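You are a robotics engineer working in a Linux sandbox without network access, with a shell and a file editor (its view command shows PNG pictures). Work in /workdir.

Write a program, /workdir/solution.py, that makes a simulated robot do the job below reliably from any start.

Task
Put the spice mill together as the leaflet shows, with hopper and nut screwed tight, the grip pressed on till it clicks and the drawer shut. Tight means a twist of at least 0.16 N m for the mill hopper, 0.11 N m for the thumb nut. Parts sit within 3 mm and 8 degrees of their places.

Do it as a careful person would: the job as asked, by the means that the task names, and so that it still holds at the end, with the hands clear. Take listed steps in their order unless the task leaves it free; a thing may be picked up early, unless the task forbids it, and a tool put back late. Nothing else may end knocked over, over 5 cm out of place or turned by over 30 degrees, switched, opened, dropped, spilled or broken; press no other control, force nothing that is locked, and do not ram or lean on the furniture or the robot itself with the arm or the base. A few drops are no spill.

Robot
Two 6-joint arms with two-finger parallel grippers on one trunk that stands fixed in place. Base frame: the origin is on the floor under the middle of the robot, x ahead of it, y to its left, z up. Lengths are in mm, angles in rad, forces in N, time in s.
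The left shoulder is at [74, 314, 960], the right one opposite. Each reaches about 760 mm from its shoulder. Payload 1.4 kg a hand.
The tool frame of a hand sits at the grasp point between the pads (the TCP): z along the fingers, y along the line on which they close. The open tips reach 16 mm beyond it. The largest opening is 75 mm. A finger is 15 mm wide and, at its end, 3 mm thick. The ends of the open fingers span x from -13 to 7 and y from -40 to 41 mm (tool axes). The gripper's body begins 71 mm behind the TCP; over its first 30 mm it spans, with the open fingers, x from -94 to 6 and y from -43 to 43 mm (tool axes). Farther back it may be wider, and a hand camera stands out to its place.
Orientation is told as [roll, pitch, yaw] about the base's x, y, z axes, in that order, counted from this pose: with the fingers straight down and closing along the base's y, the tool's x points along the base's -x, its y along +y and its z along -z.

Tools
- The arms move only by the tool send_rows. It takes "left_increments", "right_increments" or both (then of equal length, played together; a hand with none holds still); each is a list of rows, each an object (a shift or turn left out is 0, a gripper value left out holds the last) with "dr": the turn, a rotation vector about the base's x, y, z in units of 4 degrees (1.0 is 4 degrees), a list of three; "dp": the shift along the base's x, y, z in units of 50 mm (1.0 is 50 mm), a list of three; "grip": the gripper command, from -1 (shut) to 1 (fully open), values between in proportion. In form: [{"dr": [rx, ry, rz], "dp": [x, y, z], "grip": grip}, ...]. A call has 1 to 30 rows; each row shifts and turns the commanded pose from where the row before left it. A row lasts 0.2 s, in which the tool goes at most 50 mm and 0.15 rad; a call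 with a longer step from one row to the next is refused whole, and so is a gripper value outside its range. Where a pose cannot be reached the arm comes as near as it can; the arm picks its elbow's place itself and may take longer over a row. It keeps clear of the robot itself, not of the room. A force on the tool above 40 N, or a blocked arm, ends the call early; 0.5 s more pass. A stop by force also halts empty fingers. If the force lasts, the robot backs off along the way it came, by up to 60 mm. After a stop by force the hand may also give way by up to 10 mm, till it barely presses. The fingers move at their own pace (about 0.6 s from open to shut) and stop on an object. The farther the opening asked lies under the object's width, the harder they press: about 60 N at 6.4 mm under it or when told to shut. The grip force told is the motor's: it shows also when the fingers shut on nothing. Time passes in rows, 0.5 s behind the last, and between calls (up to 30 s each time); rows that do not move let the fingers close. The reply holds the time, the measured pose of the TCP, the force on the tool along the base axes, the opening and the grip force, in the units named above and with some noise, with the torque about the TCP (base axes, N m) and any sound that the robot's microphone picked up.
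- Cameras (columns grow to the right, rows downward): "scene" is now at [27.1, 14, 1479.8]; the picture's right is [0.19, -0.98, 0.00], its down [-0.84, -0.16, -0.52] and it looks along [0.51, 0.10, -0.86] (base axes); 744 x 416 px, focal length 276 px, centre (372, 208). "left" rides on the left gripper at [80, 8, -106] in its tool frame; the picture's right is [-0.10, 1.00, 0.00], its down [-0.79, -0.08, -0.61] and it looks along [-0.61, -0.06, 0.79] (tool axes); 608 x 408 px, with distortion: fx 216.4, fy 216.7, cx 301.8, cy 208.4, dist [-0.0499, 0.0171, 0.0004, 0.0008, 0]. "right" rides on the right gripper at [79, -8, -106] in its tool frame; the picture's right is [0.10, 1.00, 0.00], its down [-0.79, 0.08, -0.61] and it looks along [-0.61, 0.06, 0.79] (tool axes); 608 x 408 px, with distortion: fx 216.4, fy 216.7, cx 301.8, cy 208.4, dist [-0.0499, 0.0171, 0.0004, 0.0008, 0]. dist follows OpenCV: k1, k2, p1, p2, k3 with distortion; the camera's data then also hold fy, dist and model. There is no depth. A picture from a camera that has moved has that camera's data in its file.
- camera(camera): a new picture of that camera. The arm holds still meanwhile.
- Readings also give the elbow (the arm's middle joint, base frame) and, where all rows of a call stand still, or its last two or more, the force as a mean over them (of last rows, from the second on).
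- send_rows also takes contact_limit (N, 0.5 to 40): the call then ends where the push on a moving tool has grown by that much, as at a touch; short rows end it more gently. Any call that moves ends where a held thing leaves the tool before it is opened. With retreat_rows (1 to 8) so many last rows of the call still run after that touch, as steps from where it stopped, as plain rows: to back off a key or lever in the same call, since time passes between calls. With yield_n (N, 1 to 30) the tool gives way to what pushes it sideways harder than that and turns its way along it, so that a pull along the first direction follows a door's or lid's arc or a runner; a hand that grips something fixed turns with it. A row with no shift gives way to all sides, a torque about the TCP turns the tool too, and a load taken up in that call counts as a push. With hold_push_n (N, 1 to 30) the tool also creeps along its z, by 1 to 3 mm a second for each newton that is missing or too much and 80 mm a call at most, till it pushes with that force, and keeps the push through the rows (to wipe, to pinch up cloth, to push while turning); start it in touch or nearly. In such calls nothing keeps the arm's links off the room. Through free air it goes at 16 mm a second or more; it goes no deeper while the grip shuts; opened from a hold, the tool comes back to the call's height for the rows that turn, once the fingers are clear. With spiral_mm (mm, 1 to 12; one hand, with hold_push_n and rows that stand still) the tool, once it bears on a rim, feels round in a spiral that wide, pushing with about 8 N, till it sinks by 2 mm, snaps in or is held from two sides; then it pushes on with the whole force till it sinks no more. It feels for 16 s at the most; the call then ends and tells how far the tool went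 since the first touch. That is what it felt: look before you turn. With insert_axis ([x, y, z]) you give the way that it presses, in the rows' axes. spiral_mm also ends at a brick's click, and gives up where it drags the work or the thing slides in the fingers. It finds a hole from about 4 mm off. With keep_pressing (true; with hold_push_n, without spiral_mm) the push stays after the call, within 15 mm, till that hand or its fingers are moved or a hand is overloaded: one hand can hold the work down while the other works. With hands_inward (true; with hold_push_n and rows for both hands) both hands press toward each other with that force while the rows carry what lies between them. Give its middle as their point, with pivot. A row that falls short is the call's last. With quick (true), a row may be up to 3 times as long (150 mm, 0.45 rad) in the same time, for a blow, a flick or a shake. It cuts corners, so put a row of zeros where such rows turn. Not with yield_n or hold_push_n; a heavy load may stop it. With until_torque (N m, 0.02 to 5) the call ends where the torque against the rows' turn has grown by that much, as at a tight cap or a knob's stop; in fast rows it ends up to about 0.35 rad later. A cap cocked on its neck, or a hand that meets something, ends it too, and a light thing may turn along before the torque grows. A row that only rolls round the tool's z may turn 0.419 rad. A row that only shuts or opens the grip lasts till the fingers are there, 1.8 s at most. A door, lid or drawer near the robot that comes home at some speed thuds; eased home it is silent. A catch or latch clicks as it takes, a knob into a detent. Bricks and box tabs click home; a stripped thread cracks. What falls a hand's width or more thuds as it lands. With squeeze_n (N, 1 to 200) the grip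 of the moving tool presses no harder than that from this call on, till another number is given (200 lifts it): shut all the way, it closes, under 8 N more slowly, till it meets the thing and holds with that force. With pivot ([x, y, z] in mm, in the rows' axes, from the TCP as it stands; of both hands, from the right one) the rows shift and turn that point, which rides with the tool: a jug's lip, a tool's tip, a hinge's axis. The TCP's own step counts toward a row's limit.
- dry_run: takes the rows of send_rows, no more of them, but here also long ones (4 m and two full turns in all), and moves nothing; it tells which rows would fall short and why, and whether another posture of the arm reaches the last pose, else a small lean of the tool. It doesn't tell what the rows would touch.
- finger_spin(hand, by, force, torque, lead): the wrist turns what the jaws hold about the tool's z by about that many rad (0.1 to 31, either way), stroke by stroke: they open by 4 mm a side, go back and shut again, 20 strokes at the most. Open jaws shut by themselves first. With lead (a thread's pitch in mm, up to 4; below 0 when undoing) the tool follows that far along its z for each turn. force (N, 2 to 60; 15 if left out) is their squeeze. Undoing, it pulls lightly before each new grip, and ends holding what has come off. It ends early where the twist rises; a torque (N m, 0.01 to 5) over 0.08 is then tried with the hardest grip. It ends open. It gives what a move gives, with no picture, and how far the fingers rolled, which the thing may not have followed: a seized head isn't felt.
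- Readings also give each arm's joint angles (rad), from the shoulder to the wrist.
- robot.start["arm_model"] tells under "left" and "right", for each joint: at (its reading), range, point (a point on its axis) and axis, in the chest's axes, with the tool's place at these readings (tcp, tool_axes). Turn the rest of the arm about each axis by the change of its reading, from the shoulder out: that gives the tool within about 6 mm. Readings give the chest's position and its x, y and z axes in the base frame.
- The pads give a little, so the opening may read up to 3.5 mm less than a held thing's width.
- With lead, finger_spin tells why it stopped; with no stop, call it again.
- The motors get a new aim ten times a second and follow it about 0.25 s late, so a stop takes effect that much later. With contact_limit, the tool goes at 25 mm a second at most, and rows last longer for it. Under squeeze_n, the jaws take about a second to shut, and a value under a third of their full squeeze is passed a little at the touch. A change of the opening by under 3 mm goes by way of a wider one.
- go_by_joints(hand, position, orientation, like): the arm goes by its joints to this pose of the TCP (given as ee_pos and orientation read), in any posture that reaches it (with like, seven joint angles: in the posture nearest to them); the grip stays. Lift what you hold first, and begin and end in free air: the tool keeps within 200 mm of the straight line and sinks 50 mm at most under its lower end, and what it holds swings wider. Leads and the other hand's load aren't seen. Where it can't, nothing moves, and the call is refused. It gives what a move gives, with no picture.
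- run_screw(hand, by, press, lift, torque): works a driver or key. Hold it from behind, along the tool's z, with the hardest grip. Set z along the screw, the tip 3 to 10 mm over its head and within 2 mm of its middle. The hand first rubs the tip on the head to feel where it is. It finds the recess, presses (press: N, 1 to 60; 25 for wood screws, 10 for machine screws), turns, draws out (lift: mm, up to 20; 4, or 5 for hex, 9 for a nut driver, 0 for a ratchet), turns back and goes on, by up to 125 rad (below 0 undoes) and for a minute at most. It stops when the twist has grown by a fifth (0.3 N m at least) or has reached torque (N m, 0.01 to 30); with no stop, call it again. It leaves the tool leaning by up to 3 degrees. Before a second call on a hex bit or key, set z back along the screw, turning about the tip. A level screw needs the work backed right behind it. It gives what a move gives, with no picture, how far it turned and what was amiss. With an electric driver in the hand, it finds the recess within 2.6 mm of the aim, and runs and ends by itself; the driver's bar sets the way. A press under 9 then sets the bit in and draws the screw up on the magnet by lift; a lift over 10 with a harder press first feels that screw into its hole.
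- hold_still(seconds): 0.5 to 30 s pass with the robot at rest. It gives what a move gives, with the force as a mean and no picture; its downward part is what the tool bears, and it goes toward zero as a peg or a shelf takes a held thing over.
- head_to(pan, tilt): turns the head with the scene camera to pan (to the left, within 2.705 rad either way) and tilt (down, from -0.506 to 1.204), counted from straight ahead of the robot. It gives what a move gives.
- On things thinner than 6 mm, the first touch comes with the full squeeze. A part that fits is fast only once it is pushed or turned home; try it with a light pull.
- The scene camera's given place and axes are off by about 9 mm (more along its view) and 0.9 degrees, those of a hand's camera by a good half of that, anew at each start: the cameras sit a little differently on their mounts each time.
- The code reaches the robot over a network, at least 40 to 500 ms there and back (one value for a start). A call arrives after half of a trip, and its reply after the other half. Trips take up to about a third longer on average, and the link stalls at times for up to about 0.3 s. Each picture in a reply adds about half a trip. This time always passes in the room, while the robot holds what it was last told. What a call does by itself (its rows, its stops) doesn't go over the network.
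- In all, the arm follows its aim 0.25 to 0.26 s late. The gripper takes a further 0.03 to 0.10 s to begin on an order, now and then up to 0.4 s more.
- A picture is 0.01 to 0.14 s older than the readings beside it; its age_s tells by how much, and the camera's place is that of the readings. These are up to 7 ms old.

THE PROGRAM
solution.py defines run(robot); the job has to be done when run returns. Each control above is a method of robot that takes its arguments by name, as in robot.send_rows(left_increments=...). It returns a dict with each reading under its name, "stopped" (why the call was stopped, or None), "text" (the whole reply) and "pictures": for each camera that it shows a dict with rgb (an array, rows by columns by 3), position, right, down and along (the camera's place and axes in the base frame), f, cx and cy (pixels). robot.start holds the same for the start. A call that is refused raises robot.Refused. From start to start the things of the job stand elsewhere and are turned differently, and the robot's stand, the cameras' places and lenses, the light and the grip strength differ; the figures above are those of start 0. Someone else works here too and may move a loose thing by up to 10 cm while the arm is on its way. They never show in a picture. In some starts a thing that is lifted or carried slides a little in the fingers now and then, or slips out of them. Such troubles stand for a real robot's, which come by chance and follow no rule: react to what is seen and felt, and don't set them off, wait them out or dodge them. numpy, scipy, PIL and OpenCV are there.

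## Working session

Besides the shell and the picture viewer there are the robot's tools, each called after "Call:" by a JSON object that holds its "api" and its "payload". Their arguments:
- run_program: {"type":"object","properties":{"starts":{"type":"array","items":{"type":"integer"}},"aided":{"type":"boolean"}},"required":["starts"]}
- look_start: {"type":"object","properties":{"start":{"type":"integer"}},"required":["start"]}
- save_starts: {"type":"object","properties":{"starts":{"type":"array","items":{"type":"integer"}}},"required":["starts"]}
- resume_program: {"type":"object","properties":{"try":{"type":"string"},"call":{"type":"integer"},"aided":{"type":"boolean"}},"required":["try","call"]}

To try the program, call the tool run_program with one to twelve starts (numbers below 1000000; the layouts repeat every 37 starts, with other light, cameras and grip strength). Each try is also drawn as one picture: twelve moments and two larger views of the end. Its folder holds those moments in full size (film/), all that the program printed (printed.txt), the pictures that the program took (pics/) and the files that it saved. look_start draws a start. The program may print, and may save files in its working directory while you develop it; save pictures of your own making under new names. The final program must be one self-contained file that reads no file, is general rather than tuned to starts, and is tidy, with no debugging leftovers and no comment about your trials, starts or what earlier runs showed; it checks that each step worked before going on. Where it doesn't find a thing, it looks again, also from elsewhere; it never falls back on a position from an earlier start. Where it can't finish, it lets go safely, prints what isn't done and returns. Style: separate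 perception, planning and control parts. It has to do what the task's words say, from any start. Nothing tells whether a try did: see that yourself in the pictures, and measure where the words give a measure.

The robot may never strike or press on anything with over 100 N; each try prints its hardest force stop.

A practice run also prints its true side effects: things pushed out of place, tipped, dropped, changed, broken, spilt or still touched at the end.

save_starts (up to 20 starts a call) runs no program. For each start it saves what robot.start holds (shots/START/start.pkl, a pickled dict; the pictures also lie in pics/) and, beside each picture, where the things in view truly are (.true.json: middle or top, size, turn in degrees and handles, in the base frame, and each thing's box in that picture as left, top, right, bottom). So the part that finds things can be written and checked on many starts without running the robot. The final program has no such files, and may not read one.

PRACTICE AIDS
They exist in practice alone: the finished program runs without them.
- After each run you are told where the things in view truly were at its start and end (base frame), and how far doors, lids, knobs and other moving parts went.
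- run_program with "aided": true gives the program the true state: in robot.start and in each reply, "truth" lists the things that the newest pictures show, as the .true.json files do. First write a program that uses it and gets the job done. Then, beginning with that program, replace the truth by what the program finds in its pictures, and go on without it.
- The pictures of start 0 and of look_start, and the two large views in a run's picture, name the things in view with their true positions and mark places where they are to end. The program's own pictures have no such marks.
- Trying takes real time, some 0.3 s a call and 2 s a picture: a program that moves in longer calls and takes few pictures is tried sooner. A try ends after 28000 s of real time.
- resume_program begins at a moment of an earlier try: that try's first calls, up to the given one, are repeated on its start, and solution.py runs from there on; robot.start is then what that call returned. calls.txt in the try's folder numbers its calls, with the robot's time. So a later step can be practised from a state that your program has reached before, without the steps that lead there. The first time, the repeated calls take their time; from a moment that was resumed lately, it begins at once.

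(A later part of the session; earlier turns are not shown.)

```bash
cd /workdir && cat src/p5_control.py
```

```text
# ======================================================================================
# Control
# ======================================================================================

SIDES = {"left": 1, "right": -1}
SHOULDER_PLACE = np.array([60, 300, 0])
SQUEEZE = 55


class Setback(Exception):
    """A step went wrong, and can be tried again after a new look."""


class Impasse(Exception):
    """The job can't be carried on."""


class Arm:
    """Moves one arm to true poses, making up for the sag and friction of its joints."""
    FRICTION = np.radians([0.12, 0.27, 0.25, 0.22, 0.18, 0.2])

    def __init__(self, body, name):
        self.body, self.name = body, name
        start = body.robot.start
        base = np.array(start["chest position"]) + SHOULDER_PLACE * [1, SIDES[name], 1]
        self.command = self.read_pose
        self.kin = Kinematics(base, inv(self.command) @ camera_frame(start["pictures"][name]))
        self.sag = self.bare_sag = self.trend = np.zeros(6)
        self.part = self.grasp = self.width = None

    def reading(self, key):
        return self.body.readings[f"{self.name}_{key}"]

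    @property
    def read_pose(self):
        return pose(self.reading("ee_pos"),
                    Rotation.from_euler("xyz", self.reading("orientation")).as_matrix() @ DOWN)

    @property
    def pose(self):
        return self.kin.true_pose(self.read_pose)

    @property
    def q(self):
        return self.kin.inverse(self.pose)

    @property
    def aimed_q(self):
        return self.kin.inverse(self.kin.true_pose(self.command))

    @property
    def gap(self):
        return self.reading("finger_gap")

    @property
    def twist(self):
        """The torque about the vertical that resists a clockwise turn."""
        return self.reading("torque")[2]

    @property
    def held_pose(self):
        return self.pose @ inv(self.grasp)

    def balls(self):
        return self.kin.balls(self.q, self.gap)

    def load(self):
        return NO_LOAD if self.part is None else apply(inv(self.grasp), self.part.shape.skin(15))

    def send(self, rows, **options):
        """Plays rows; gives the reason if the robot stopped early."""
        for first in range(0, len(rows), 30):
            reply = self.body.robot.send_rows(**{f"{self.name}_increments": rows[first:first + 30]},
                                              **options)
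            self.body.take(reply)
            if reply["stopped"]:
                self.command = self.read_pose
                return reply["stopped"]
        return None

    def follow(self, postures, pace=35, finish=(), **options):
        """Commands a run of postures.  A stop that was not asked for is a setback."""
        rows, targets = [], [self.kin.aim_for(self.kin.forward(q)) for q in postures]
        if not np.isfinite(targets).all():
            raise Setback("a pose is out of reach")
        for q, target in zip(postures, targets):
            self.trend = np.clip(self.trend + (q - self.aimed_q) / self.FRICTION / 1.4, -1, 1)
            step = step_between(self.command, target, self.command[:3, 3])
            count = int(max(norm(step[:3]) / pace, norm(step[3:]) / 0.145)) + 1
            rows += [{"dp": (step[:3] / 50 / count).tolist(),
                      "dr": (np.degrees(step[3:]) / 4 / count).tolist()}] * count
            self.command = target
        stopped = self.send(rows + list(finish), **options)
        if self.part and self.gap < self.width / 2:
            name, self.part, self.sag = self.part.name, None, self.bare_sag
            raise Setback(f"the {name} slipped out of the fingers")
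        if stopped and not ("until_torque" in options and "torque" in stopped):
            raise Setback(f"the {self.name} arm stopped: {stopped}")
        return stopped

    def swing_to(self, goal):
        """Moves all joints evenly to a posture."""
        start = self.aimed_q
        count = int(max(norm((goal - start) * JOINT_LEVERS) / 36, abs(goal - start).max() / 0.11)) + 1
        self.follow(np.linspace(start, goal, count + 1)[1:], 45)
        self.learn_sag()

    def learn_sag(self, gain=0.5):
        """Notes how far the joints trail their command; holds only while the tool is free."""
        self.sag = self.sag + gain * (self.aimed_q - self.q - self.FRICTION * self.trend - self.sag)

    def glide(self, *frames, pace=14, **options):
        """Takes the tool through poses on straight lines, leading each joint by its friction."""
        postures, here, way = [], self.q, self.trend
        for goal in self.kin.inverse(np.array(frames)):
            moving = abs(goal - here) * JOINT_LEVERS > 0.35
            here, way = goal, np.where(moving, np.sign(goal - here), way)
            postures.append(goal + self.sag + self.FRICTION * way)
        return self.follow(postures, pace, **options)

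    def settle(self, frame, within=1.0):
        """Brings the tool onto a pose in free air; its height counts for less."""
        for _ in range(3):
            self.glide(frame)
            self.learn_sag()
            if norm((self.pose - frame)[:3, 3] * [1, 1, 0.4]) < within:
                break

    @staticmethod
    def grip_row(gap):
        return {"grip": float(np.clip(gap / 37.5 - 1, -1, 1))}

    def open(self, gap):
        if abs(gap - self.gap) > 1.5:
            self.send([self.grip_row(gap)])

    def close_on(self, part, grasp, width):
        """Shuts the fingers on a part, and checks that they meet something of its width."""
        self.send([self.grip_row(0)], squeeze_n=SQUEEZE)
        if not width - 3.5 < self.gap < width + 2.5:
            raise Setback(f"the fingers shut to {self.gap} mm on the {part.name}")
        self.part, self.grasp, self.width, self.bare_sag = part, grasp, width, self.sag

    def release(self, spare=7.0):
        """Stops pressing on the held part, and opens the fingers this far off it."""
        self.part, self.sag = None, self.bare_sag
        self.follow([self.q + self.sag], finish=[{}, self.grip_row(self.width + 2 * spare)])


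class Screwing:
    """Turns the part in a hand clockwise about an upright line, stroke by stroke.  The hand's
    angle counts from the pose `start`, and keeps between `low` and `high`."""
    FAST, SLOW, PRESS, FEEL = 0.14, 0.05, 4.0, 0.12

    def __init__(self, arm, start, centre, low, high, progress):
        self.arm, self.part, self.thread, self.progress = arm, arm.part, arm.part.thread, progress
        self.start, self.centre, self.low, self.high = start, centre, low, high
        self.angle, self.before, self.on_ramp = 0.0, progress.setdefault(arm.part, 0.0), False
        arm.sag = arm.bare_sag

    @property
    def turned(self):
        return self.progress[self.part]

    def poses(self, angles, press, turning=True):
        turned = self.turned + turning * (self.angle - angles)
        sunk = (np.minimum(turned, self.thread.angle) - min(self.before, self.thread.angle)) / self.thread.angle
        return shifted(revolved(self.start, angles, self.centre), -(sunk * self.thread.length + press)[:, None] * Z)

    def advance(self, angles, press, **options):
        stopped = self.arm.glide(*self.poses(np.array(angles), press), pace=40, **options)
        angle = angles[-1]
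        if stopped:
            angle = rotvec(self.arm.pose @ inv(self.start))[2]
        self.progress[self.part] += self.angle - angle
        self.angle = angle
        return stopped

    def stroke(self):
        """Turns as far as the hand can, and feels its way where the twist rises; True once tight."""
        while self.angle > self.low + 0.02:
            if self.on_ramp:
                if self.tighten():
                    return True
                continue
            fast = self.thread.angle - 1.5 - self.turned
            end, pace = (max(self.low, self.angle - fast), self.FAST) if fast > 0.2 else (self.low, self.SLOW)
            angles = np.linspace(self.angle, end, int((self.angle - end) / pace) + 2)[1:]
            self.on_ramp = bool(self.advance(angles, self.PRESS, until_torque=self.FEEL))
            spy.log("  stroke %.2f h %.1f M %.2f %s" % (self.turned / 2 / np.pi, (self.arm.pose - self.start)[2, 3], self.arm.twist, "STOP" * self.on_ramp), 1 if self.on_ramp else 2)  #dev
        return False

    def tighten(self):
        """Goes on in small steps for as long as the part resists; True once it is tight."""
        twists = []
        while self.on_ramp and self.angle > self.low + 0.02:
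            self.advance([self.angle - self.thread.step], 2.0)
            twists.append(self.arm.twist)
            spy.log("  tighten %.2f lag %.1f" % (self.arm.twist, np.degrees(rotvec(self.arm.pose @ inv(revolved(self.start, self.angle, self.centre)))[2])), 2)  #dev
            if twists[-1] > self.thread.twist and (twists[-1] > 1.4 * self.thread.twist or self.holds_twist()):
                spy.log("TIGHT %.2f turns %s" % (self.turned / 2 / np.pi, twists))  #dev
                return True
            self.on_ramp = len(twists) < 3 or np.mean(twists[-3:]) > 0.075
        spy.log("  felt %s" % twists)  #dev
        return False

    def holds_twist(self):
        """A single reading is noisy, so a high one is checked by more of them."""
        twists = []
        for _ in range(2):
            self.arm.send([{}])
            twists.append(self.arm.twist)
        spy.log("  holds %s" % twists, 2)  #dev
        return np.mean(twists) > self.thread.twist - 0.02

    def take_back(self):
        """Lets go, goes back to the start of a stroke, and takes hold again."""
        arm = self.arm
        arm.release(6.5)
        angles = np.linspace(self.angle, self.high, int((self.high - self.angle) / self.FAST) + 2)[1:]
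        frames = self.poses(angles, 0, turning=False)
        arm.glide(*frames, pace=40)
        arm.learn_sag(0.3)
        if norm((arm.pose - frames[-1])[:3, 3]) > 2.5:
            arm.settle(frames[-1], 1.5)
        self.angle = self.high
        arm.close_on(self.part, arm.grasp, arm.width)

    def run(self):
        """Tells whether the part got tight within a few turns more than its thread has."""
        while not self.stroke():
            if self.turned > max(self.before, self.thread.angle) + 5 * np.pi:
                return False
            self.take_back()
        return True


class Body:
    """The robot: its arms, its cameras and its latest readings."""

    def __init__(self, robot):
        self.robot, self.readings, self.sounds = robot, robot.start, []
        self.arms = {name: Arm(self, name) for name in SIDES}
        self.calibration, self.whites = None, {}

    def take(self, reply):
        self.readings = reply
        self.sounds.append(str(reply.get("heard")))
        spy.reply(self, reply)  #dev

    def heard(self, sound, calls):
        """Whether this sound was picked up in the last so many calls."""
        return any(sound in heard for heard in self.sounds[-calls:])

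    def other(self, arm):
        return next(other for other in self.arms.values() if other is not arm)

    def turn_head(self, pan, tilt):
        self.take(self.robot.head_to(pan=pan, tilt=tilt))

    def look(self, camera):
        """A new picture, placed by the calibration and with the robot's own parts marked."""
        reply = self.robot.camera(camera=camera)
        spy.picture(self, camera, reply)  #dev
        view = View(reply["pictures"][camera])
        return self.place(view, camera) if self.calibration else view

    def place(self, view, camera):
        view.frame, view.balls = self.calibration.camera(camera, view.given), np.zeros((0, 4))
        for name, arm in self.arms.items():
            if name == camera:
                view.own_hand = [(hand_shape(round(arm.gap)), inv(arm.kin.mount))]
            else:
                centres, radii = arm.balls()
                margin = np.clip(0.15 * norm(centres - arm.pose[:3, 3], axis=1), 6, 15)
                view.balls = np.vstack([view.balls, np.c_[apply(inv(view.frame), centres), radii + margin]])
        view.balance(self.calibration.places["board"], self.whites.get(camera))
        self.whites[camera] = view.white
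        spy.view(self, camera, view)  #dev
        return view
```

```bash
cd /workdir && sed -n 1,400p src/p6_job.py
```

```text
# ======================================================================================
# The job
# ======================================================================================

FOUND = 0.55
TIME_LIMIT = 3000.0
PARKED = {name: tool([220, 500 * side, 1010]) for name, side in SIDES.items()}
# Room above the table that the hands leave alone while things may be anywhere in it.
LOW_CLUTTER = Shape(box((-230, 260), (-520, 520), (0, 62), UNKNOWN))
HIGH_CLUTTER = Shape(box((-230, 260), (-520, 520), (0, 135), UNKNOWN))
SEARCH_PATTERN = [(0, 0), (0, 0), (2.2, 0), (-2.2, 0), (0, 2), (0, -2)] + [
    tuple(radius * level(angle)[:2]) for radius in (3.6, 5.5) for angle in (0, 3.1, 1, 4.2, 2.1, 5.2)]


class Mover:
    """Takes the arms from place to place among the things."""

    def __init__(self, body, world):
        self.body, self.world = body, world

    def space(self, arm, *without, clutter=None, parked=False):
        other = self.body.other(arm)
        balls = other.kin.balls(other.kin.inverse(PARKED[other.name]), 75) if parked else other.balls()
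        extra = [(clutter, self.world.board)] if clutter else []
        return Space(arm.kin, self.world.board, self.world.things(*without) + extra, balls)

    def spaces(self, *without):
        """Each arm's room while the other one is parked."""
        return {name: self.space(arm, *without, parked=True) for name, arm in self.body.arms.items()}

    def travel(self, arm, frame, clutter=None):
        goal = arm.kin.inverse(frame)
        if norm((goal - arm.q) * JOINT_LEVERS) < 25 and frame is PARKED[arm.name]:
            return
        if arm.kin.slack(goal) < 0:
            raise Setback(f"the {arm.name} arm can't reach its next pose")
        route = self.space(arm, clutter=clutter).route(arm.q, goal, arm.gap, arm.load())
        if route is None:
            raise Setback(f"no free way for the {arm.name} arm")
        for posture in route:
            arm.swing_to(posture)

    def park(self, *arms):
        for arm in arms or self.body.arms.values():
            self.travel(arm, PARKED[arm.name])

    def rise(self, arm, height):
        """Goes straight up by this much, or as far as the arm reaches."""
        frames = shifted(arm.pose, np.linspace(0, height, int(height / 20) + 2)[1:, None] * Z)
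        frames = frames[arm.kin.slack(arm.kin.inverse(frames)) > 0]
        if len(frames):
            arm.glide(*frames, pace=20)
            arm.learn_sag(0.9 if arm.part else 0.5)


class Observer:
    """Keeps the world up to date by looking."""

    def __init__(self, body, world, mover):
        self.body, self.world, self.mover = body, world, mover

    def survey(self):
        """Finds board and case, calibrates cameras and arms on them, and finds the parts."""
        world = self.world
        self.find_furniture()
        world.loose[spindle] = Fit(world.board @ BLOCK_ON_BOARD @ pose(6 * Z), floor=BOARD_TOP + 6, play=0.02)
        self.calibrate()
        world.loose[spindle].frame = world.board @ BLOCK_ON_BOARD @ pose(6 * Z)
        views = []
        for name, arm in self.body.arms.items():
            for aside in (130, 310):
                views += self.look_at(apply(world.board, [10, SIDES[name] * aside, 0]), 270, 0, [arm])
            self.mover.travel(arm, PARKED[name], LOW_CLUTTER)
        views.append(self.body.look("scene"))
        missing = [part for part in (drawer, hopper, cover, crank, collar, nut, grip, ring)
                   if not self.find_in(views, part, world.table)]
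        for part in missing:
            self.search(part)

    def find_furniture(self):
        body, world = self.body, self.world
        for head in (None, (0.0, 1.0), (0.3, 0.9), (-0.3, 0.9)):
            if head:
                body.turn_head(*head)
            body.calibration = None
            view = body.look("scene")
            board = find_board(view)
            calibration = Calibration({name: arm.kin for name, arm in body.arms.items()},
                                      levelled(board.frame), levelled(board.frame))
            calibration.add("scene", "board", Sighting(view, BOARD, board, (0.3, 0.0005)))
            calibration.solve(2)
            body.calibration, world.board = calibration, calibration.places["board"]
            world.table = find_table(body.place(view, "scene"), world.board)
            case = self.find_case(view)
            spy.log("board %.2f case %.2f" % (board.support, case.score))  #dev
            if board.support > 0.4 and case.score > FOUND:
                calibration.first["case"] = levelled(case.frame)
                calibration.add("scene", "case", Sighting(view, CASE, case, (0.3, 0.0005)))
                calibration.solve(1)
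                world.board, world.case = calibration.places["board"], calibration.places["case"]
                return
        raise Impasse("the board with the mill's case is not to be seen")

    def find_case(self, view):
        world = self.world
        ways = [(rotation, BOARD_TOP, 0.004, 1) for rotation in about(2, TURNS)]
        shape, members = world.mill()
        return locate([view], shape, lambda point: ways, (world.board, *world.table),
                      world.things(*members, *world.mounted), 2)

    def calibrate(self):
        body, world, calibration = self.body, self.world, self.body.calibration
        taken = []
        for name, arm in body.arms.items():
            space = self.mover.space(arm, clutter=HIGH_CLUTTER)
            frames = calibration_views(space, apply(world.case, CASE.middle), 5)
            views, gaps = [], []
            for index, (frame, gap) in enumerate(zip(frames, (75, 50, 25, 8, 75))):
                arm.open(gap)
                self.mover.travel(arm, frame, HIGH_CLUTTER)
                view = body.look(name)
                prior = spread(18, 0.06) if index < 3 else spread(8, 0.04)
                fit = track(view, CASE, calibration.places["case"], prior, [], 16)
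                spy.log("cal %s %.2f" % (name, fit.score), 2)  #dev
                if fit.score > FOUND:
                    calibration.add(name, "case", Sighting(view, CASE, fit))
                    calibration.solve(1)
                views.append(view)
                gaps.append(round(arm.gap, 1))
            calibration.add(name, "fingers", find_fingers(views, gaps, arm.kin.given_mount))
            taken += [(name, view) for view in views]
            self.mover.travel(arm, PARKED[name], HIGH_CLUTTER)
        calibration.solve(2)
        for name, view in taken:
            view.frame = calibration.camera(name, view.given)
            fit = refine([(view, BOARD, [(CASE, calibration.places["case"])])],
                         calibration.places["board"], spread(2, 0.004), (3, 2, 1.3, 0.9))
            calibration.add(name, "board", Sighting(view, BOARD, fit))
        misfits = calibration.solve(2)
        world.board, world.case = calibration.places["board"], calibration.places["case"]
        spy.calibrated(body, world, misfits)  #dev

    def mind_the_time(self):
        if self.body.readings["time"] > TIME_LIMIT:
            raise Impasse("it takes too long")

    def look_at(self, point, reach, bearing, arms=None):
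        """A picture of a point by the hand that is best placed for it; none if neither can."""
        self.mind_the_time()
        arms = arms or list(self.body.arms.values())
        options = [(*lookout(self.mover.space(arm, clutter=LOW_CLUTTER, parked=True), point, reach, bearing), arm)
                   for arm in arms]
        _, frame, arm = min(options, key=lambda option: option[0] + norm(option[2].pose[:3, 3] - point) / 600)
        if frame is None:
            return []
        self.mover.park(self.body.other(arm))
        if arm.part is None:
            arm.open(75)
        self.mover.travel(arm, frame, LOW_CLUTTER)
        return [self.body.look(arm.name)]

    def find_in(self, views, part, limits, count=4):
        world = self.world
        fit = locate(views, part.shape, lambda point: ways_to_lie(part, world.board, point),
                     (world.board, *limits), world.things(part), count)
        spy.found(world, part, fit, "find")  #dev
        if fit.score > FOUND:
            world.loose[part] = fit
        return fit.score > FOUND

    def search(self, part, near=None):
        """Looks for a part around a point, and then all over the table from several sides."""
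        world = self.world
        world.loose.pop(part, None)
        if near is not None and norm((near - world.case[:3, 3])[:2]) < 130 and self.find_on_mill(part):
            return
        spots = [(apply(world.board, [x, y, 0]), bearing) for bearing in (0.6, -0.6)
                 for x, y in ((0, 280), (0, -280), (-90, 0), (130, 180), (130, -180))]
        if near is not None:
            spots.sort(key=lambda spot: norm(spot[0] - near))
            spots[:0] = [(np.r_[near[:2], BOARD_TOP], bearing) for bearing in (0, 0.7)]
        views = []
        for point, bearing in spots:
            views = views[-1:] + self.look_at(point, 230, bearing)
            if self.find_in(views, part, world.table):
                return
        raise Impasse(f"the {part.name} is not to be found")

    def find_on_mill(self, part):
        """Looks whether a lost part has stayed on its way into the mill."""
        world = self.world
        for view in self.look_at(apply(world.case @ world.seat(part), part.shape.middle), 210, 0):
            fit = self.sight_mounted(view, self.sight_mill(view), part)
            spy.log("on mill? %s %.2f %s" % (part.name, fit.score, fit.frame[:3, 3].round(1)))  #dev
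            if fit.score > FOUND - 0.1 and part is drawer:
                world.mounted[part] = shifted(drawer.seat, (fit.frame - drawer.seat)[1, 3] * Y)
            elif fit.score > FOUND - 0.1:
                world.loose[part] = Fit(world.case @ fit.frame, play=0.05)
        return part in world.loose or part in world.mounted

    def check_table(self):
        """Makes sure with the head camera that the things are where they were last seen."""
        world = self.world
        self.mind_the_time()
        self.mover.park()
        view = self.body.look("scene")
        shape, members = world.mill()
        mill = track(view, shape, world.case, spread((3, 3, 1), (0.005, 0.005, 0.03)), world.things(*members), 2)
        moved = step_between(world.case, mill.frame, world.case[:3, 3])
        spy.log("mill in scene %.2f %s %.1f" % (mill.score, moved[:3].round(1), np.degrees(moved[5])), 2)  #dev
        if mill.score < FOUND or norm(moved[:2]) > 5 or abs(moved[5]) > 0.035:
            self.refind_case(view)
        gone = {}
        for part, fit in list(world.loose.items()):
            others = world.things(part)
            if part is not spindle and visibility(view, part.shape, fit.frame, others) > 0.8:
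                spy.log("  still %s %.2f" % (part.name, overlap(view, part.shape, fit.frame, others, 3)), 3)  #dev
                if overlap(view, part.shape, fit.frame, others, 3) < 0.15:
                    gone[part] = world.loose.pop(part).frame[:3, 3]
        for part, place in gone.items():
            spy.log("GONE " + part.name)  #dev
            self.search(part, place)

    def refind_case(self, scene):
        world = self.world
        shape, members = world.mill()
        fit = self.find_case(scene)
        spy.log("REFIND CASE %.2f" % fit.score)  #dev
        if fit.score > FOUND:
            world.case = levelled(fit.frame)
        for bearing in (0, 0.6):
            for view in self.look_at(apply(world.case, CASE.middle), 260, bearing):
                fit = track(view, shape, world.case, spread((5, 5, 1), (0.004, 0.004, 0.04)), world.things(*members))
                if fit.score > FOUND:
                    world.case = levelled(fit.frame)
                    return
        raise Impasse("the mill's case is not to be found")

    def sight_lying(self, arm, part):
        """A close look at a loose part; tells whether it still lies as it was thought to."""
        world, view = self.world, self.body.look(arm.name)
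        known, others = world.loose[part], world.things(part)
        fit = rest_on_floor(view, part.shape, known, others)
        spy.found(world, part, fit, "close")  #dev
        if fit.floor is not None and part is not spindle:
            middle = apply(inv(world.board) @ known.frame, part.shape.middle)[:2]
            rival = locate([view], part.shape, lambda point: ways_to_lie(part, world.board, point),
                           (world.board, middle - 50, middle + 50), others, 2)
            if rival.score > 1.06 * fit.score:
                fit = rival
                spy.found(world, part, fit, "RIVAL")  #dev
        if fit.score < FOUND * (0.7 if part is spindle else 1):
            self.search(part, known.frame[:3, 3])
            return False
        world.loose[part] = fit
        return True

    def sight_held(self, arm, view):
        """Finds how the part sits in the fingers, which it may have slid in."""
        part, expected, others = arm.part, arm.held_pose, self.world.things()
        closing = arm.pose[:3, 1]
        ahead = unit(np.cross(closing, Z))
        axes = np.array([ahead, closing, np.cross(ahead, closing)]).T
        lever = apply(expected, part.shape.middle) - apply(arm.pose, 8 * Z)
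        fit = rated(refine([(view, part.shape, others)], expected,
                           spread((0.8, 0.5, 1.5), (0.012, 0.03, 0.012), axes, lever)), view, part.shape, others)
        slid = track(view, part.shape, expected, spread((3, 0.5, 6), (0.02, 0.2, 0.03), axes, lever), others)
        spy.held(self.world, arm, expected, fit, slid)  #dev
        fit = slid if slid.score > 1.05 * fit.score else fit
        if fit.score > 0.35:
            arm.grasp = inv(fit.frame) @ arm.pose

    def sight_mill(self, view):
        """The case's pose as the arm that took this picture has it from there."""
        world = self.world
        shape, members = world.mill()
        others = world.things(*members) + [(arm.part.shape, arm.held_pose)
                                           for arm in self.body.arms.values() if arm.part]
        fit = refine([(view, shape, others)], world.case, spread(2.0, (0.003, 0.003, 0.015)),
                     (4, 3, 2, 1.3, 0.9, 0.8))
        spy.mill(world, None, fit)  #dev
        if fit.support < 0.5:
            wide = track(view, shape, world.case, spread((8, 8, 2), (0.003, 0.003, 0.08)), others, 5)
            spy.mill(world, None, wide)  #dev
            if wide.support > fit.support + 0.1:
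                fit, world.case = wide, levelled(wide.frame)
        if fit.support < 0.35:
            raise Setback("the mill is not where it was")
        return fit.frame

    def sight_mounted(self, view, case, part):
        """Finds a part anywhere on its way into its seat; the fit is in the case's frame."""
        others, way = self.world.things(part, case=case), -Y if part is drawer else Z
        seats = case @ shifted(self.world.seat(part), np.arange(0, part.entry + 1, 6)[:, None] * way)
        seats = sorted(seats[1:], key=lambda seat: -overlap(view, part.shape, seat, others, 2))[:2] + [seats[0]]
        prior = spread(1.5 + 2 * abs(way), 0.04, case[:3, :3])
        fit = max((rated(refine([(view, part.shape, others)], seat, prior, (4, 3, 2, 1.3, 0.9, 0.8)),
                         view, part.shape, others) for seat in seats), key=lambda fit: fit.score)
        fit.frame = inv(case) @ fit.frame
        return fit

    def sight_crank(self, view, case):
        """Finds which way the mounted crank points."""
        world = self.world
        others = world.things(crank, grip, case=case)
        seats = spun(world.crank_turn + np.radians(np.arange(-60, 61, 6))) @ crank.seat
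        seat = max(seats, key=lambda seat: overlap(view, CRANK, case @ seat, others))
        prior = spread(0.7, (0.01, 0.05, 0.06), case[:3, :3] @ seat[:3, :3], case[:3, :3] @ seat[:3, :3] @ CRANK.middle)
        fit = rated(refine([(view, CRANK, others)], case @ seat, prior), view, CRANK, others)
        spy.log("crank seen %.2f turn %.1f pin %s" % (fit.score, np.degrees(heading((inv(case) @ fit.frame)[:3, 0])), apply(inv(case) @ fit.frame, [70, 0, 0]).round(1)))  #dev
        if fit.score < 0.4:
            raise Setback("the crank is not to be seen on the mill")
        world.mounted[crank] = inv(case) @ fit.frame
        world.crank_turn = heading(world.mounted[crank][:3, 0])


class Assembler:
    """Does the steps of the leaflet one by one, and checks each."""

    def __init__(self, robot):
        self.body, self.world = Body(robot), World()
        self.mover = Mover(self.body, self.world)
        self.observer = Observer(self.body, self.world, self.mover)
        self.done, self.last_seen = [], {}
        spy.job = self  #dev

    def assemble(self):
        for arm in self.body.arms.values():
            arm.open(75)
        self.mover.park()
        self.observer.survey()
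        for part in PARTS:
            self.persist(self.install, part)
            self.done.append(part)
        self.persist(self.inspect)

    def persist(self, step, *parts):
        """Repeats a step until it has worked, and sorts things out after each setback."""
        for setbacks in range(7):
            try:
                if setbacks:
                    self.recover()
                return step(*parts)
            except Setback as setback:
                print(f"Trying again: {setback}.")
                spy.setback(setback)  #dev
        raise Impasse("too many setbacks")

    def free_hands(self):
        """Puts down what the hands hold, or lets go of it where it is fast, and lifts them off."""
        world = self.world
        for arm in sorted(self.body.arms.values(), key=lambda arm: arm.part is None):
            if arm.part in world.screwed or arm.part in world.mounted:
                arm.release()
            if arm.part:
                self.mover.rise(arm, self.lift_for(arm.part, arm.held_pose))
                self.put_away(arm)
            elif arm.pose[2, 3] < BOARD_TOP + 215:
                arm.open(min(75, arm.gap + 16))
                self.mover.rise(arm, 60)

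    def recover(self):
        """Frees the hands and finds again what has got lost."""
        world = self.world
        self.free_hands()
        for part in PARTS:
            if part in world.screwed and part not in world.mounted:
                world.loose[part] = Fit(world.case @ shifted(part.seat, 2 * Z), play=0.01)
            if part not in world.loose and part not in world.mounted:
                self.observer.search(part, self.last_seen.get(part))

    def install(self, part):
        """Brings a part to its seat, by as many moves as that takes."""
        world = self.world
        for _ in range(10):
            if part in world.mounted:
                return self.shut_drawer() if part is drawer else None
            self.observer.check_table()
            if part in world.mounted:
                continue
            move = self.plan(part)
            spy.move(move)  #dev
            arm = self.body.arms[move.arm]
            if not self.take(arm, move):
                continue
            if move.part in world.screwed:
                self.fasten(arm, arm.held_pose)
                continue
            self.mover.rise(arm, self.lift_for(move.part, move.start))
            if not move.mounts:
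                self.put_down(arm, move.end)
            elif part is drawer:
                self.insert_drawer(arm, move.end)
            else:
                self.fasten(arm, self.put_on(arm, move.end))
        raise Setback(f"the {part.name} doesn't get to the mill")

    def lift_for(self, part, frame):
```

```bash
cd /workdir && sed -n 400,800p src/p6_job.py; cat dev/spy.py dev/ed.py build.py
```

```text
    def lift_for(self, part, frame):
        """How far a part has to rise to come free of whatever guides it."""
        local = inv(self.world.case) @ frame
        seat = self.world.seat(part)
        if norm((local - seat)[:2, 3]) < 25 and part is not drawer:
            return max(HOVER, seat[2, 3] + part.entry + 15 - local[2, 3])
        return HOVER

    def plan(self, part):
        """The next move toward mounting a part, which may be to set another one aside."""
        world, mover = self.world, self.mover
        in_lane = [other for other, fit in world.loose.items() if part is drawer
                   and other not in (drawer, spindle) and world.in_lane(other.shape, fit.frame)]
        spaces = goals = mover.spaces(part)
        if part is crank:
            world.crank_turn = plan_crank_turn(spaces, world)
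        if part is nut:
            _, name, _, beside = plan_steadying(spaces, world.case @ world.mounted[crank])
            goals = {name: beside} if name else spaces
        here = world.loose[part].frame
        neighbours = sorted((other for other in world.loose if other not in (part, spindle)),
                            key=lambda other: norm(world.loose[other].frame[:3, 3] - here[:3, 3]))
        around = [(Shape(box((-110, 110), (-110, 110), (-60, 60), UNKNOWN)), pose(here[:3, 3]))]
        for moved in in_lane + [part] + neighbours[:2]:
            for spare in (9.0, 4.5):
                lift = self.lift_for(moved, world.loose[moved].frame)
                move = (plan_move(spaces, world, part, lift, goals, spare=spare) if moved is part else
                        plan_move(mover.spaces(moved), world, moved, lift, avoid=around, spare=spare))
                if move:
                    return move
        raise Impasse(f"no way to bring the {part.name} to the mill")

    def take(self, arm, move):
        """Takes hold as planned; False if the part turns out to lie so that a new plan is due."""
        world, part, grasp = self.world, move.part, move.grasp
        self.mover.park(self.body.other(arm))
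        arm.open(max(grasp.gap, 50))
        self.mover.travel(arm, shifted(move.start @ grasp.frame, HOVER * Z))
        if not self.observer.sight_lying(arm, part):
            return False
        found = world.loose[part].frame
        found = aligned(move.start, found) if part.is_round else found
        change = step_between(move.start, found, apply(found, part.shape.middle))
        floor, free = self.mover.space(arm, part).clearances(arm.kin.inverse(found @ grasp.frame)[None], grasp.gap)
        if norm(change[:3]) > 12 or norm(change[3:]) > 0.3 or not (floor[0] > -3 and free[0] > 0):
            return False
        self.pinch(arm, part, found, grasp, max(0, -floor[0]))
        self.last_seen[part] = world.loose.pop(part).frame[:3, 3]
        return True

    @staticmethod
    def come_down(arm, target, gap):
        """Lowers the empty hand onto a pose; gives by how much it misses that."""
        arm.open(gap)
        arm.settle(shifted(target, 20 * Z), 2.0)
        arm.glide(target)
        if norm((arm.pose - target)[:3, 3]) > 1.8:
            arm.learn_sag()
            arm.glide(target)
        miss = (arm.pose - target)[:3, 3]
        if norm(miss) > 4.5:
            raise Setback("the fingers met something on their way down")
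        return miss

    def pinch(self, arm, part, frame, grasp, higher=0.0):
        """Comes down on a part from above and shuts the fingers on it."""
        target = shifted(frame @ grasp.frame, higher * Z)
        miss = self.come_down(arm, target, grasp.gap)
        in_tool = target[:3, :3].T @ (miss + higher * Z)
        arm.close_on(part, grasp.frame @ pose(in_tool * [1, 0, 1]), grasp.hold.width)
        spy.picked(self.world, arm, miss)  #dev

    def carry(self, arm, frame):
        """Takes the held part to a pose in free air."""
        part = arm.part
        try:
            self.mover.travel(arm, frame @ arm.grasp)
        finally:
            self.last_seen[part] = arm.pose[:3, 3]

    def put_down(self, arm, rest):
        world, part = self.world, arm.part
        self.carry(arm, shifted(rest, 35 * Z))
        self.observer.sight_held(arm, self.body.look(arm.name))
        target = (aligned(arm.held_pose, rest) if part.is_round else rest) @ arm.grasp
        if arm.kin.slack(arm.kin.inverse(target)) < 0:
            target = shifted(arm.pose, (BOARD_TOP - apply(arm.held_pose, part.shape.corners)[:, 2].min()) * Z)
        arm.settle(shifted(target, 10 * Z), 2.5)
        arm.glide(shifted(target, -3 * Z), pace=8)
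        upright = rest[2, 2] > 0.99
        world.loose[part] = Fit(target @ inv(arm.grasp), floor=BOARD_TOP, play=0.004 if upright else 0.1)
        arm.release()
        self.mover.rise(arm, HOVER)
        if not upright:
            self.observer.sight_lying(arm, part)

    def put_away(self, arm):
        """Lays the held part on the nearest free spot that the arm can reach with it."""
        part = arm.part
        rests = variants(part, rest_poses(self.world, part, ([] if part is spindle else [0]) + [part.rolls[0]]))
        rests = rests.reshape(-1, 4, 4)
        tools = rests @ arm.grasp
        costs = self.mover.space(arm).costs(np.array([tools, shifted(tools, HOVER * Z)]),
                                            min(75, arm.width + 14)).max(0)
        costs += norm(tools[:, :3, 3] - arm.pose[:3, 3], axis=1) / 200 + 3 * (1 - rests[:, 2, 2])
        if not np.isfinite(costs).any():
            raise Impasse(f"no place to put the {part.name} down")
        self.put_down(arm, rests[costs.argmin()])

    def sight_seat(self, arm):
        """Looks at the held part and the mill.  Gives the case's pose as seen, and the pose that
        the part is to go to: its seat, or for the drawer the start of its way in."""
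        world, part, view = self.world, arm.part, self.body.look(arm.name)
        self.observer.sight_held(arm, view)
        case = self.observer.sight_mill(view)
        goal = case @ world.seat(part)
        if part is drawer:
            goal = drawer_way(case, drawer_side(world.case, arm.kin))[0]
        if part is grip:
            self.observer.sight_crank(view, case)
            goal[:3, 3] = apply(case @ world.mounted[crank], (grip.seat - crank.seat)[:3, 3])
        return case, aligned(arm.held_pose, goal) if part.is_round else goal

    def line_up(self, arm, height):
        """Holds the part this high over its goal, and looks until a picture shows it there."""
        for _ in range(3):
            case, goal = self.sight_seat(arm)
            change = step_between(arm.held_pose, shifted(goal, height * Z), arm.pose[:3, 3])
            if norm(change[:2]) < 6 and abs(change[2]) < 8 and norm(change[3:]) < 0.07:
                break
            arm.settle(shifted(goal, height * Z) @ arm.grasp, 2.5)
        return case, goal

    def insert_drawer(self, arm, start):
        """Slides the drawer into its opening as far as the fingers that hold it allow."""
        world = self.world
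        self.carry(arm, shifted(start, HOVER * Z))
        arm.settle(shifted(start, 20 * Z) @ arm.grasp, 3)
        for _ in range(3):
            case, _ = self.line_up(arm, 20)
            way = drawer_way(case, drawer_side(world.case, arm.kin)) @ arm.grasp
            free = np.isfinite(self.mover.space(arm).costs(way, 75))
            way = way[:7 + int(free[7]) + int(free[7:].all())]
            arm.settle(shifted(way[0], 3 * Z))
            arm.glide(*way, shifted(way[-1], 2 * case[:3, 1]), pace=3.5)
            out = drawer.seat[1, 3] - (inv(case) @ arm.held_pose)[1, 3]
            spy.log("drawer out %.1f way %d F %s" % (out, len(way), arm.reading("ft_force")))  #dev
            if out < DRAWER.high[1] - 15:
                world.mounted[drawer] = shifted(drawer.seat, -out * Y)
                arm.release()
                return self.mover.rise(arm, HOVER)
            arm.glide(shifted(arm.pose, -8 * case[:3, 1]), way[0], shifted(way[0], 20 * Z), pace=6)
        raise Setback("the drawer doesn't go into its opening")

    def shut_drawer(self):
        """Pushes the drawer in by its knob until it stops where it is shut."""
        world, observer = self.world, self.observer
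        for _ in range(4):
            out = drawer.seat[1, 3] - world.mounted[drawer][1, 3]
            name, grasp, left = plan_shutting(self.mover.spaces(drawer), world.case, out)
            if name is None:
                raise Impasse("the drawer's knob is out of reach")
            arm = self.body.arms[name]
            self.mover.park(self.body.other(arm))
            arm.open(max(grasp.gap, 55))
            self.mover.travel(arm, shifted(world.case @ world.mounted[drawer] @ grasp.frame, HOVER * Z))
            view = self.body.look(name)
            case = observer.sight_mill(view)
            fit = observer.sight_mounted(view, case, drawer)
            spy.log("knob %s gap %.0f p%.0f left %.0f: seen %.2f %s, thought out %.1f" % (name, grasp.gap, np.degrees(grasp.pitch), left, fit.score, fit.frame[:3, 3].round(1), out))  #dev
            point = np.array(grasp.hold.point)
            at = apply(fit.frame if fit.score > 0.4 else world.mounted[drawer], point) - point
            out = self.push_drawer(arm, case, at, grasp, left)
            shut = not left and out < 3.5
            world.mounted[drawer] = drawer.seat if shut else shifted(drawer.seat, -max(out, 2) * Y)
            self.mover.rise(arm, HOVER)
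            if shut:
                return
        raise Setback("the drawer doesn't shut")

    def push_drawer(self, arm, case, at, grasp, left):
        """Pushes the drawer from this place until it is `left` short of shut; gives how far out it stays."""
        if grasp.gap:
            self.pinch(arm, drawer, case @ pose(at), grasp)
        else:
            self.come_down(arm, case @ pose(at - 5 * Y) @ grasp.frame, 0)
        held = arm.grasp if arm.part else grasp.frame
        depths = np.linspace(at[1] + 3, drawer.seat[1, 3] + (-left if left else 13), 5)
        arm.glide(*(case @ pose([0, depth, drawer.seat[2, 3]]) @ held for depth in depths), pace=6)
        out = drawer.seat[1, 3] - (inv(case) @ arm.pose @ inv(held))[1, 3]
        spy.log("pushed: out %.1f F %s" % (out, arm.reading("ft_force")))  #dev
        if arm.part:
            arm.release()
        else:
            arm.glide(shifted(arm.pose, -8 * case[:3, 1]))
        return out

    def put_on(self, arm, end):
        """Takes the held part over the mill and lets it down, feeling about where it meets an
        edge.  Gives the pose in which it has come to rest."""
        part = arm.part
        self.carry(arm, shifted(end, (part.entry + 30) * Z))
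        arm.settle(shifted(end, (part.entry + 14) * Z) @ arm.grasp, 4)
        _, seat = self.line_up(arm, part.entry + 14)
        landing, top = part.thread.length if part.thread else 0, part.entry + 4
        ahead = level(heading(-arm.pose[:3, 0]))
        for count, (forth, aside) in enumerate(SEARCH_PATTERN):
            aim = shifted(seat, forth * ahead + aside * np.cross(Z, ahead))
            self.descend(arm, aim, top, landing)
            spy.log("  lower %.1f %.1f: %.1f F %s" % (forth, aside, self.height(arm, seat), arm.reading("ft_force")))  #dev
            if part is crank and 3 < self.height(arm, seat) < 18:
                self.find_square(arm, aim)
            if part is grip and self.height(arm, seat) < 13:
                self.press_grip(arm, aim)
            if self.height(arm, seat) > landing + 2.8 and count % 4 < 2:
                _, seat = self.sight_seat(arm)
                spy.log("  seen at %s" % (arm.held_pose - seat)[:3, 3].round(1))  #dev
            if self.height(arm, seat) < landing + 2.8:
                return shifted(seat, self.height(arm, seat) * Z)
            top = min(self.height(arm, seat) + 4, part.entry + 4)
            arm.glide(shifted(arm.pose, 6 * Z))
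        raise Setback(f"the {part.name} doesn't go down to its seat")

    @staticmethod
    def height(arm, seat):
        return (arm.held_pose - seat)[2, 3]

    def descend(self, arm, seat, top, bottom):
        """Lets the held part straight down between two heights, or until something holds it up."""
        arm.settle(shifted(seat, top * Z) @ arm.grasp)
        for height in np.linspace(top, bottom, int((top - bottom) / 25) + 2)[1:]:
            arm.glide(shifted(seat, (height - 6 * (height == bottom)) * Z) @ arm.grasp, pace=8)
            if self.height(arm, seat) > height + 4:
                break

    def find_square(self, arm, seat):
        """Turns the crank to and fro on the spindle's square until it drops, and back again."""
        seated, axis, angle = seat @ arm.grasp, seat[:3, 3], 0.0
        low, high = self.mover.space(arm).free_turn(shifted(seated, 8 * Z), axis, arm.gap)
        for end in (min(high, 0.9), max(low, -0.9), min(high, 1.7), max(low, -1.7), 0.0):
            dropped = self.height(arm, seat) < 8
            end = 0.0 if dropped else end
            angles = np.linspace(angle, end, int(abs(end - angle) / (0.14 if dropped else 0.06)) + 2)
            arm.glide(*revolved(shifted(seated, (-2 if dropped else 5) * Z), angles, axis))
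            spy.log("  square %.2f: %.1f" % (end, self.height(arm, seat)))  #dev
            angle = end
            if end == 0:
                break
        arm.glide(shifted(seated, -6 * Z))

    def press_grip(self, arm, seat):
        """Presses harder and harder until the grip is heard to click."""
        for depth in (12, 20, 30):
            if self.body.heard("snap", 3):
                return
            arm.glide(shifted(seat, -depth * Z) @ arm.grasp, pace=5)
            spy.log("  press %d: %.1f %s" % (depth, self.height(arm, seat), self.body.sounds[-1]))  #dev

    def fasten(self, arm, rest):
        """Makes the held part fast where it rests on the mill, lets go of it, and checks it."""
        world, part = self.world, arm.part
        if part.thread:
            self.screw(arm, rest)
        if part is grip:
            self.swing_crank(arm, rest)
        world.mounted[part] = world.seat(part)
        arm.release()
        view = self.body.look(arm.name)
        self.mover.rise(arm, max(35, BOARD_TOP + 205 - arm.pose[2, 3]) if spindle in world.mounted else 40)
        self.verify(view, part)

    def screw(self, arm, rest):
        """Screws the held part tight; the other hand steadies the crank for the nut."""
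        world, part, start = self.world, arm.part, rest @ arm.grasp
        helper = self.steady_crank(arm) if part is nut else None
        low, high = self.mover.space(arm).free_turn(start, rest[:3, 3], min(75, arm.width + 13))
        spy.log("strokes %.2f %.2f" % (low, high))  #dev
        if high - low < 0.4:
            raise Setback(f"there is no room to turn the {part.name}")
        tight = Screwing(arm, start, rest[:3, 3], max(low, -2.0), min(high, 2.0), world.screwed).run()
        if not tight:
            before = arm.pose[2, 3]
            arm.glide(shifted(arm.pose, 14 * Z))
            if arm.pose[2, 3] > before + 4:
                del world.screwed[part]
            raise Setback(f"the {part.name} doesn't get tight")
        if helper:
            arm.follow([arm.q + arm.sag])
            helper.open(36)
            helper.glide(helper.pose @ pose(-HOVER * Z))

    def steady_crank(self, arm):
        """Puts the other hand's fingers on both sides of the crank's end."""
        world, helper = self.world, self.body.other(arm)
        spaces = {arm.name: self.mover.space(arm), helper.name: self.mover.space(helper)}
        _, _, frame, _ = plan_steadying(spaces, world.case @ world.mounted[crank], arm.name)
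        if frame is None:
            raise Setback("the crank can't be steadied")
        on_crank = inv(world.case @ world.mounted[crank]) @ frame
        helper.open(44)
        self.mover.travel(helper, frame @ pose(-HOVER * Z))
        view = self.body.look(helper.name)
        case = self.observer.sight_mill(view)
        self.observer.sight_crank(view, case)
        frame = case @ world.mounted[crank] @ on_crank
        helper.open(36)
        helper.settle(frame @ pose(-22 * Z), 2.5)
        helper.settle(frame, 1.8)
        helper.open(23)
        return helper

    def swing_crank(self, arm, rest):
        """Takes the crank round by its grip toward the direction that the leaflet shows."""
        world = self.world
        if abs(world.crank_turn) > 0.035:
            start = shifted(rest, -Z) @ arm.grasp
            axis = rest[:3, 3] - world.case[:3, :3] @ world.seat(grip)[:3, 3]
            angle = np.clip(-world.crank_turn, *self.mover.space(arm, crank).free_turn(start, axis, 44))
            arm.glide(*revolved(start, np.linspace(0, angle, int(abs(angle) / 0.1) + 2), axis))
            world.crank_turn += rotvec(arm.pose @ inv(start))[2]
            world.mounted[crank] = world.seat(crank)
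            spy.log("swung to %.1f" % np.degrees(world.crank_turn))  #dev

    def verify(self, view, part):
        """Checks in a picture that a part sits on its seat; if not, it counts as loose there."""
        world, observer = self.world, self.observer
        case = observer.sight_mill(view)
        fit = observer.sight_mounted(view, case, part)
        off, tilt = (fit.frame - world.seat(part))[:3, 3], angle_between(fit.frame[:3, 2], Z)
        spy.verified(world, part, fit, off, tilt)  #dev
        if fit.score > FOUND and off[2] > 4 and not part.thread and part is not spindle:
            del world.mounted[part]
            world.loose[part] = Fit(world.case @ fit.frame, play=0.05)
            raise Setback(f"the {part.name} is not on its seat")
        if part is crank:
            observer.sight_crank(view, case)

    def inspect(self):
        """A last look at the drawer, which is shut again if it has crept out."""
        world, observer = self.world, self.observer
        front = apply(world.case @ drawer.seat, KNOB[0].point)
        arm = min(self.body.arms.values(), key=lambda arm: abs(unit(front - arm.kin.base) @ world.case[:3, 1] - 0.3))
        for view in observer.look_at(front, 220, 0, [arm]):
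            fit = observer.sight_mounted(view, observer.sight_mill(view), drawer)
            out = (drawer.seat - fit.frame)[1, 3]
            spy.log("INSPECT drawer %.2f out %.1f" % (fit.score, out))  #dev
            if fit.score > 0.4 and out > 2.5:
                world.mounted[drawer] = shifted(drawer.seat, -out * Y)
                self.shut_drawer()

    def stand_clear(self):
        """Empties the hands and takes them away from the things."""
        try:
            self.free_hands()
        except (Setback, Impasse):
            pass
        for arm in self.body.arms.values():
            try:
                self.mover.park(arm)
            except Setback:
                self.mover.rise(arm, 60)


def run(robot):
    assembler = Assembler(robot)
    try:
        assembler.assemble()
        print("The spice mill is put together.")
    except (Impasse, Setback, robot.Refused) as reason:
        missing = ", ".join(part.name for part in PARTS if part not in assembler.done)
        print(f"Not finished: {reason}. Not done: {missing or 'shutting the drawer'}.")
    assembler.stand_clear()
    spy.end(assembler)  #dev
"""development logging only"""
import numpy as np,pickle,time,cv2
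G=None;job=None;truth={};n=0;now=0;calls=0;last=None;LOG=[]
np.set_printoptions(precision=2,suppress=True,linewidth=200)
NM={'drawer':'spice drawer','ring burr':'ring burr','spindle':'burr spindle','hopper':'mill hopper','cover':'hopper cover','collar':'thrust collar','crank':'mill crank','thumb nut':'thumb nut','grip':'crank grip'}
def log(t,level=1):
    s='%4.0fs c%d #%d %s'%(now,calls,n-1,t)
    open('log.txt','a').write('%d %s\n'%(level,s))
def note(r):
    for t in r.get('truth') or []: truth[t['name']]=dict(t,pic=n)
def reply(body,r):
    global now,calls
    now=r['time'];calls+=1
    if r['stopped'] and 'torque' not in r['stopped'] or r.get('heard'): log('STOP %s heard %s'%(r['stopped'],r.get('heard')))
    with open('calls.pkl','ab') as f: pickle.dump(dict(t=now,c=calls,**{h:dict(cmd=a.command,pose=a.read_pose,F=a.reading('ft_force'),M=a.reading('torque'),gap=a.gap,part=a.part and a.part.name) for h,a in body.arms.items()}),f)
    if now>LIMIT: abort('time')
LIMIT=1150;SETBACKS=4;aborted=False;setbacks=0
def abort(why):
    global aborted
    if not aborted: aborted=True;log('ABORT '+why);raise G['Impasse']('development limit: '+why)
def setback(s):
    global setbacks
    setbacks+=1;log('SETBACK %s'%s)
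    if setbacks>=SETBACKS: abort('setbacks')
def picture(body,cam,r):
    global n,last,calls
    note(r);n+=1;calls+=1;last=r['pictures'][cam]
def view(body,cam,v):
    W=job.world
    d=dict(pic=last,cam=cam,frame=v.frame,balls=v.balls,white=v.white,gap=body.arms[cam].gap if cam!='scene' else None,truth=dict(truth),
      board=W.board,case=W.case,table=W.table,turn=W.crank_turn,loose={p.name:(f.frame,f.floor,f.play) for p,f in W.loose.items()},mounted={p.name:f for p,f in W.mounted.items()},
      arms={h:dict(pose=a.pose,mount=a.kin.mount,errors=a.kin.errors,given=a.kin.given_mount,base=a.kin.given_base,part=a.part and a.part.name,grasp=a.grasp,gap=a.gap) for h,a in body.arms.items()})
    pickle.dump(d,open('view_%03d.pkl'%(n-1),'wb'))
def tw(W):
    T=truth.get('spice mill case')
    if T is None: return None
    return W.case@G['inv'](G['pose'](np.r_[T['centre'][:2],752],G['about'](2,np.radians(T['yaw'])))@G['pose']([0,5,0]))
def versus(W,p,F):
    t=truth.get(NM[p.name]);M=tw(W)
    if t is None or M is None: return ''
    e=G['apply'](F,p.shape.middle)-G['apply'](M,t['centre'])
    y='' if p.is_round else ' dyaw %.1f'%G['wrap'](np.degrees(G['heading'](F[:3,0])-G['heading'](M[:3,0]))-t['yaw'],360)
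    return ' |true%s err %s tilt %s%s'%('' if t['pic']==n-1 else '(old)',e.round(1),t['tilt'],y)
def tilt(F): return np.degrees(np.arccos(np.clip(F[2,2],-1,1)))
def calibrated(body,W,mis):
    T=truth.get('spice mill case');log('calibrated max misfit %.1f mean %.1f case %s'%(mis.max(),mis.mean(),W.case[:3,3].round(1))+(' err %s'%(G['apply'](W.case,G['CASE'].middle)-T['centre']).round(1) if T else ''))
def found(W,p,f,tag):
    if f.frame is None: log('%s %s NONE'%(tag,p.name));return
    log('%s %s %.2f (%.2f) at %s tilt %.0f'%(tag,p.name,f.score,f.support,G['apply'](f.frame,p.shape.middle).round(),tilt(f.frame))+versus(W,p,f.frame))
def move(m):
    T=m.start@m.grasp.frame
    log('MOVE %s %s %s hold %s pitch %.0f>%.0f gap %.0f cost %.1f to %s'%(m.part.name,m.arm,'mount' if m.mounts else 'ASIDE',m.grasp.hold.point,np.degrees(np.arctan2(-T[2,0],-T[2,2])),np.degrees(m.grasp.pitch),m.grasp.gap,m.cost,m.end[:3,3].round()))
def picked(W,a,miss): log('picked gap %.1f miss %s'%(a.gap,miss.round(1)))
def rel(a,A,B,p):
    c=a.pose[:3,1];h=G['unit'](np.cross(c,[0,0,1]));X=np.array([h,c,np.cross(h,c)]);s=G['step_between'](A,B,G['apply'](A,p.shape.middle))
    return '%s %s'%((X@s[:3]).round(1),np.degrees(X@s[3:]).round(1))
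def held(W,a,E,f,s):
    p=a.part;log('held %.2f %s; wide %.2f %s'%(f.score,rel(a,E,f.frame,p),s.score,rel(a,E,s.frame,p))+versus(W,p,f.frame)+' own tilt %.1f'%tilt(f.frame))
def mill(W,a,f):
    s=G['step_between'](W.case,f.frame,G['apply'](W.case,[0,0,130]));log('mill %.2f %s %s'%(f.support,s[:3].round(1),np.degrees(s[3:]).round(2)))
def verified(W,p,f,off,t):
    T=truth.get(NM[p.name]);s=''
    if T: s=' |true foot %.1f (seat %.1f) tilt %s'%(T['foot_top_z'][0]-752,p.seat[2,3],T['tilt'])
    log('VERIFY %s %.2f off %s tilt %.1f'%(p.name,f.score,off.round(1),np.degrees(t))+s)
def end(j): import resource;log('END cpu %.0f rss %.0f'%(time.process_time(),resource.getrusage(resource.RUSAGE_SELF).ru_maxrss/1e3))
P1,P2,P3,P4,P5,P6=['/workdir/src/'+n for n in('p1_math.py','p2_models.py','p3_perception.py','p4_planning.py','p5_control.py','p6_job.py')]
def sub(path,a,b,count=1):
    s=open(path).read()
    assert a in s,(path,a[:60])
    open(path,'w').write(s.replace(a,b,count))
def cut(path,start,end,new):
    s=open(path).read();i=s.index(start);j=s.index(end,i) if end else len(s)
    open(path,'w').write(s[:i]+new+s[j:])
import glob,sys,re
def text(final=False,upto=99):
    out=''
    for f in sorted(glob.glob('/workdir/src/p[0-9]_*.py')):
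        if int(f.split('/')[-1][1])<=upto: out+=open(f).read()
    if final: out=''.join(l for l in out.splitlines(True) if not l.rstrip().endswith('#dev'))
    return out
if __name__=='__main__':
    open('/workdir/dev/lib.py','w').write(text())
    if len(sys.argv)>1: open('/workdir/solution.py','w').write(text(sys.argv[1]=='final'))
```

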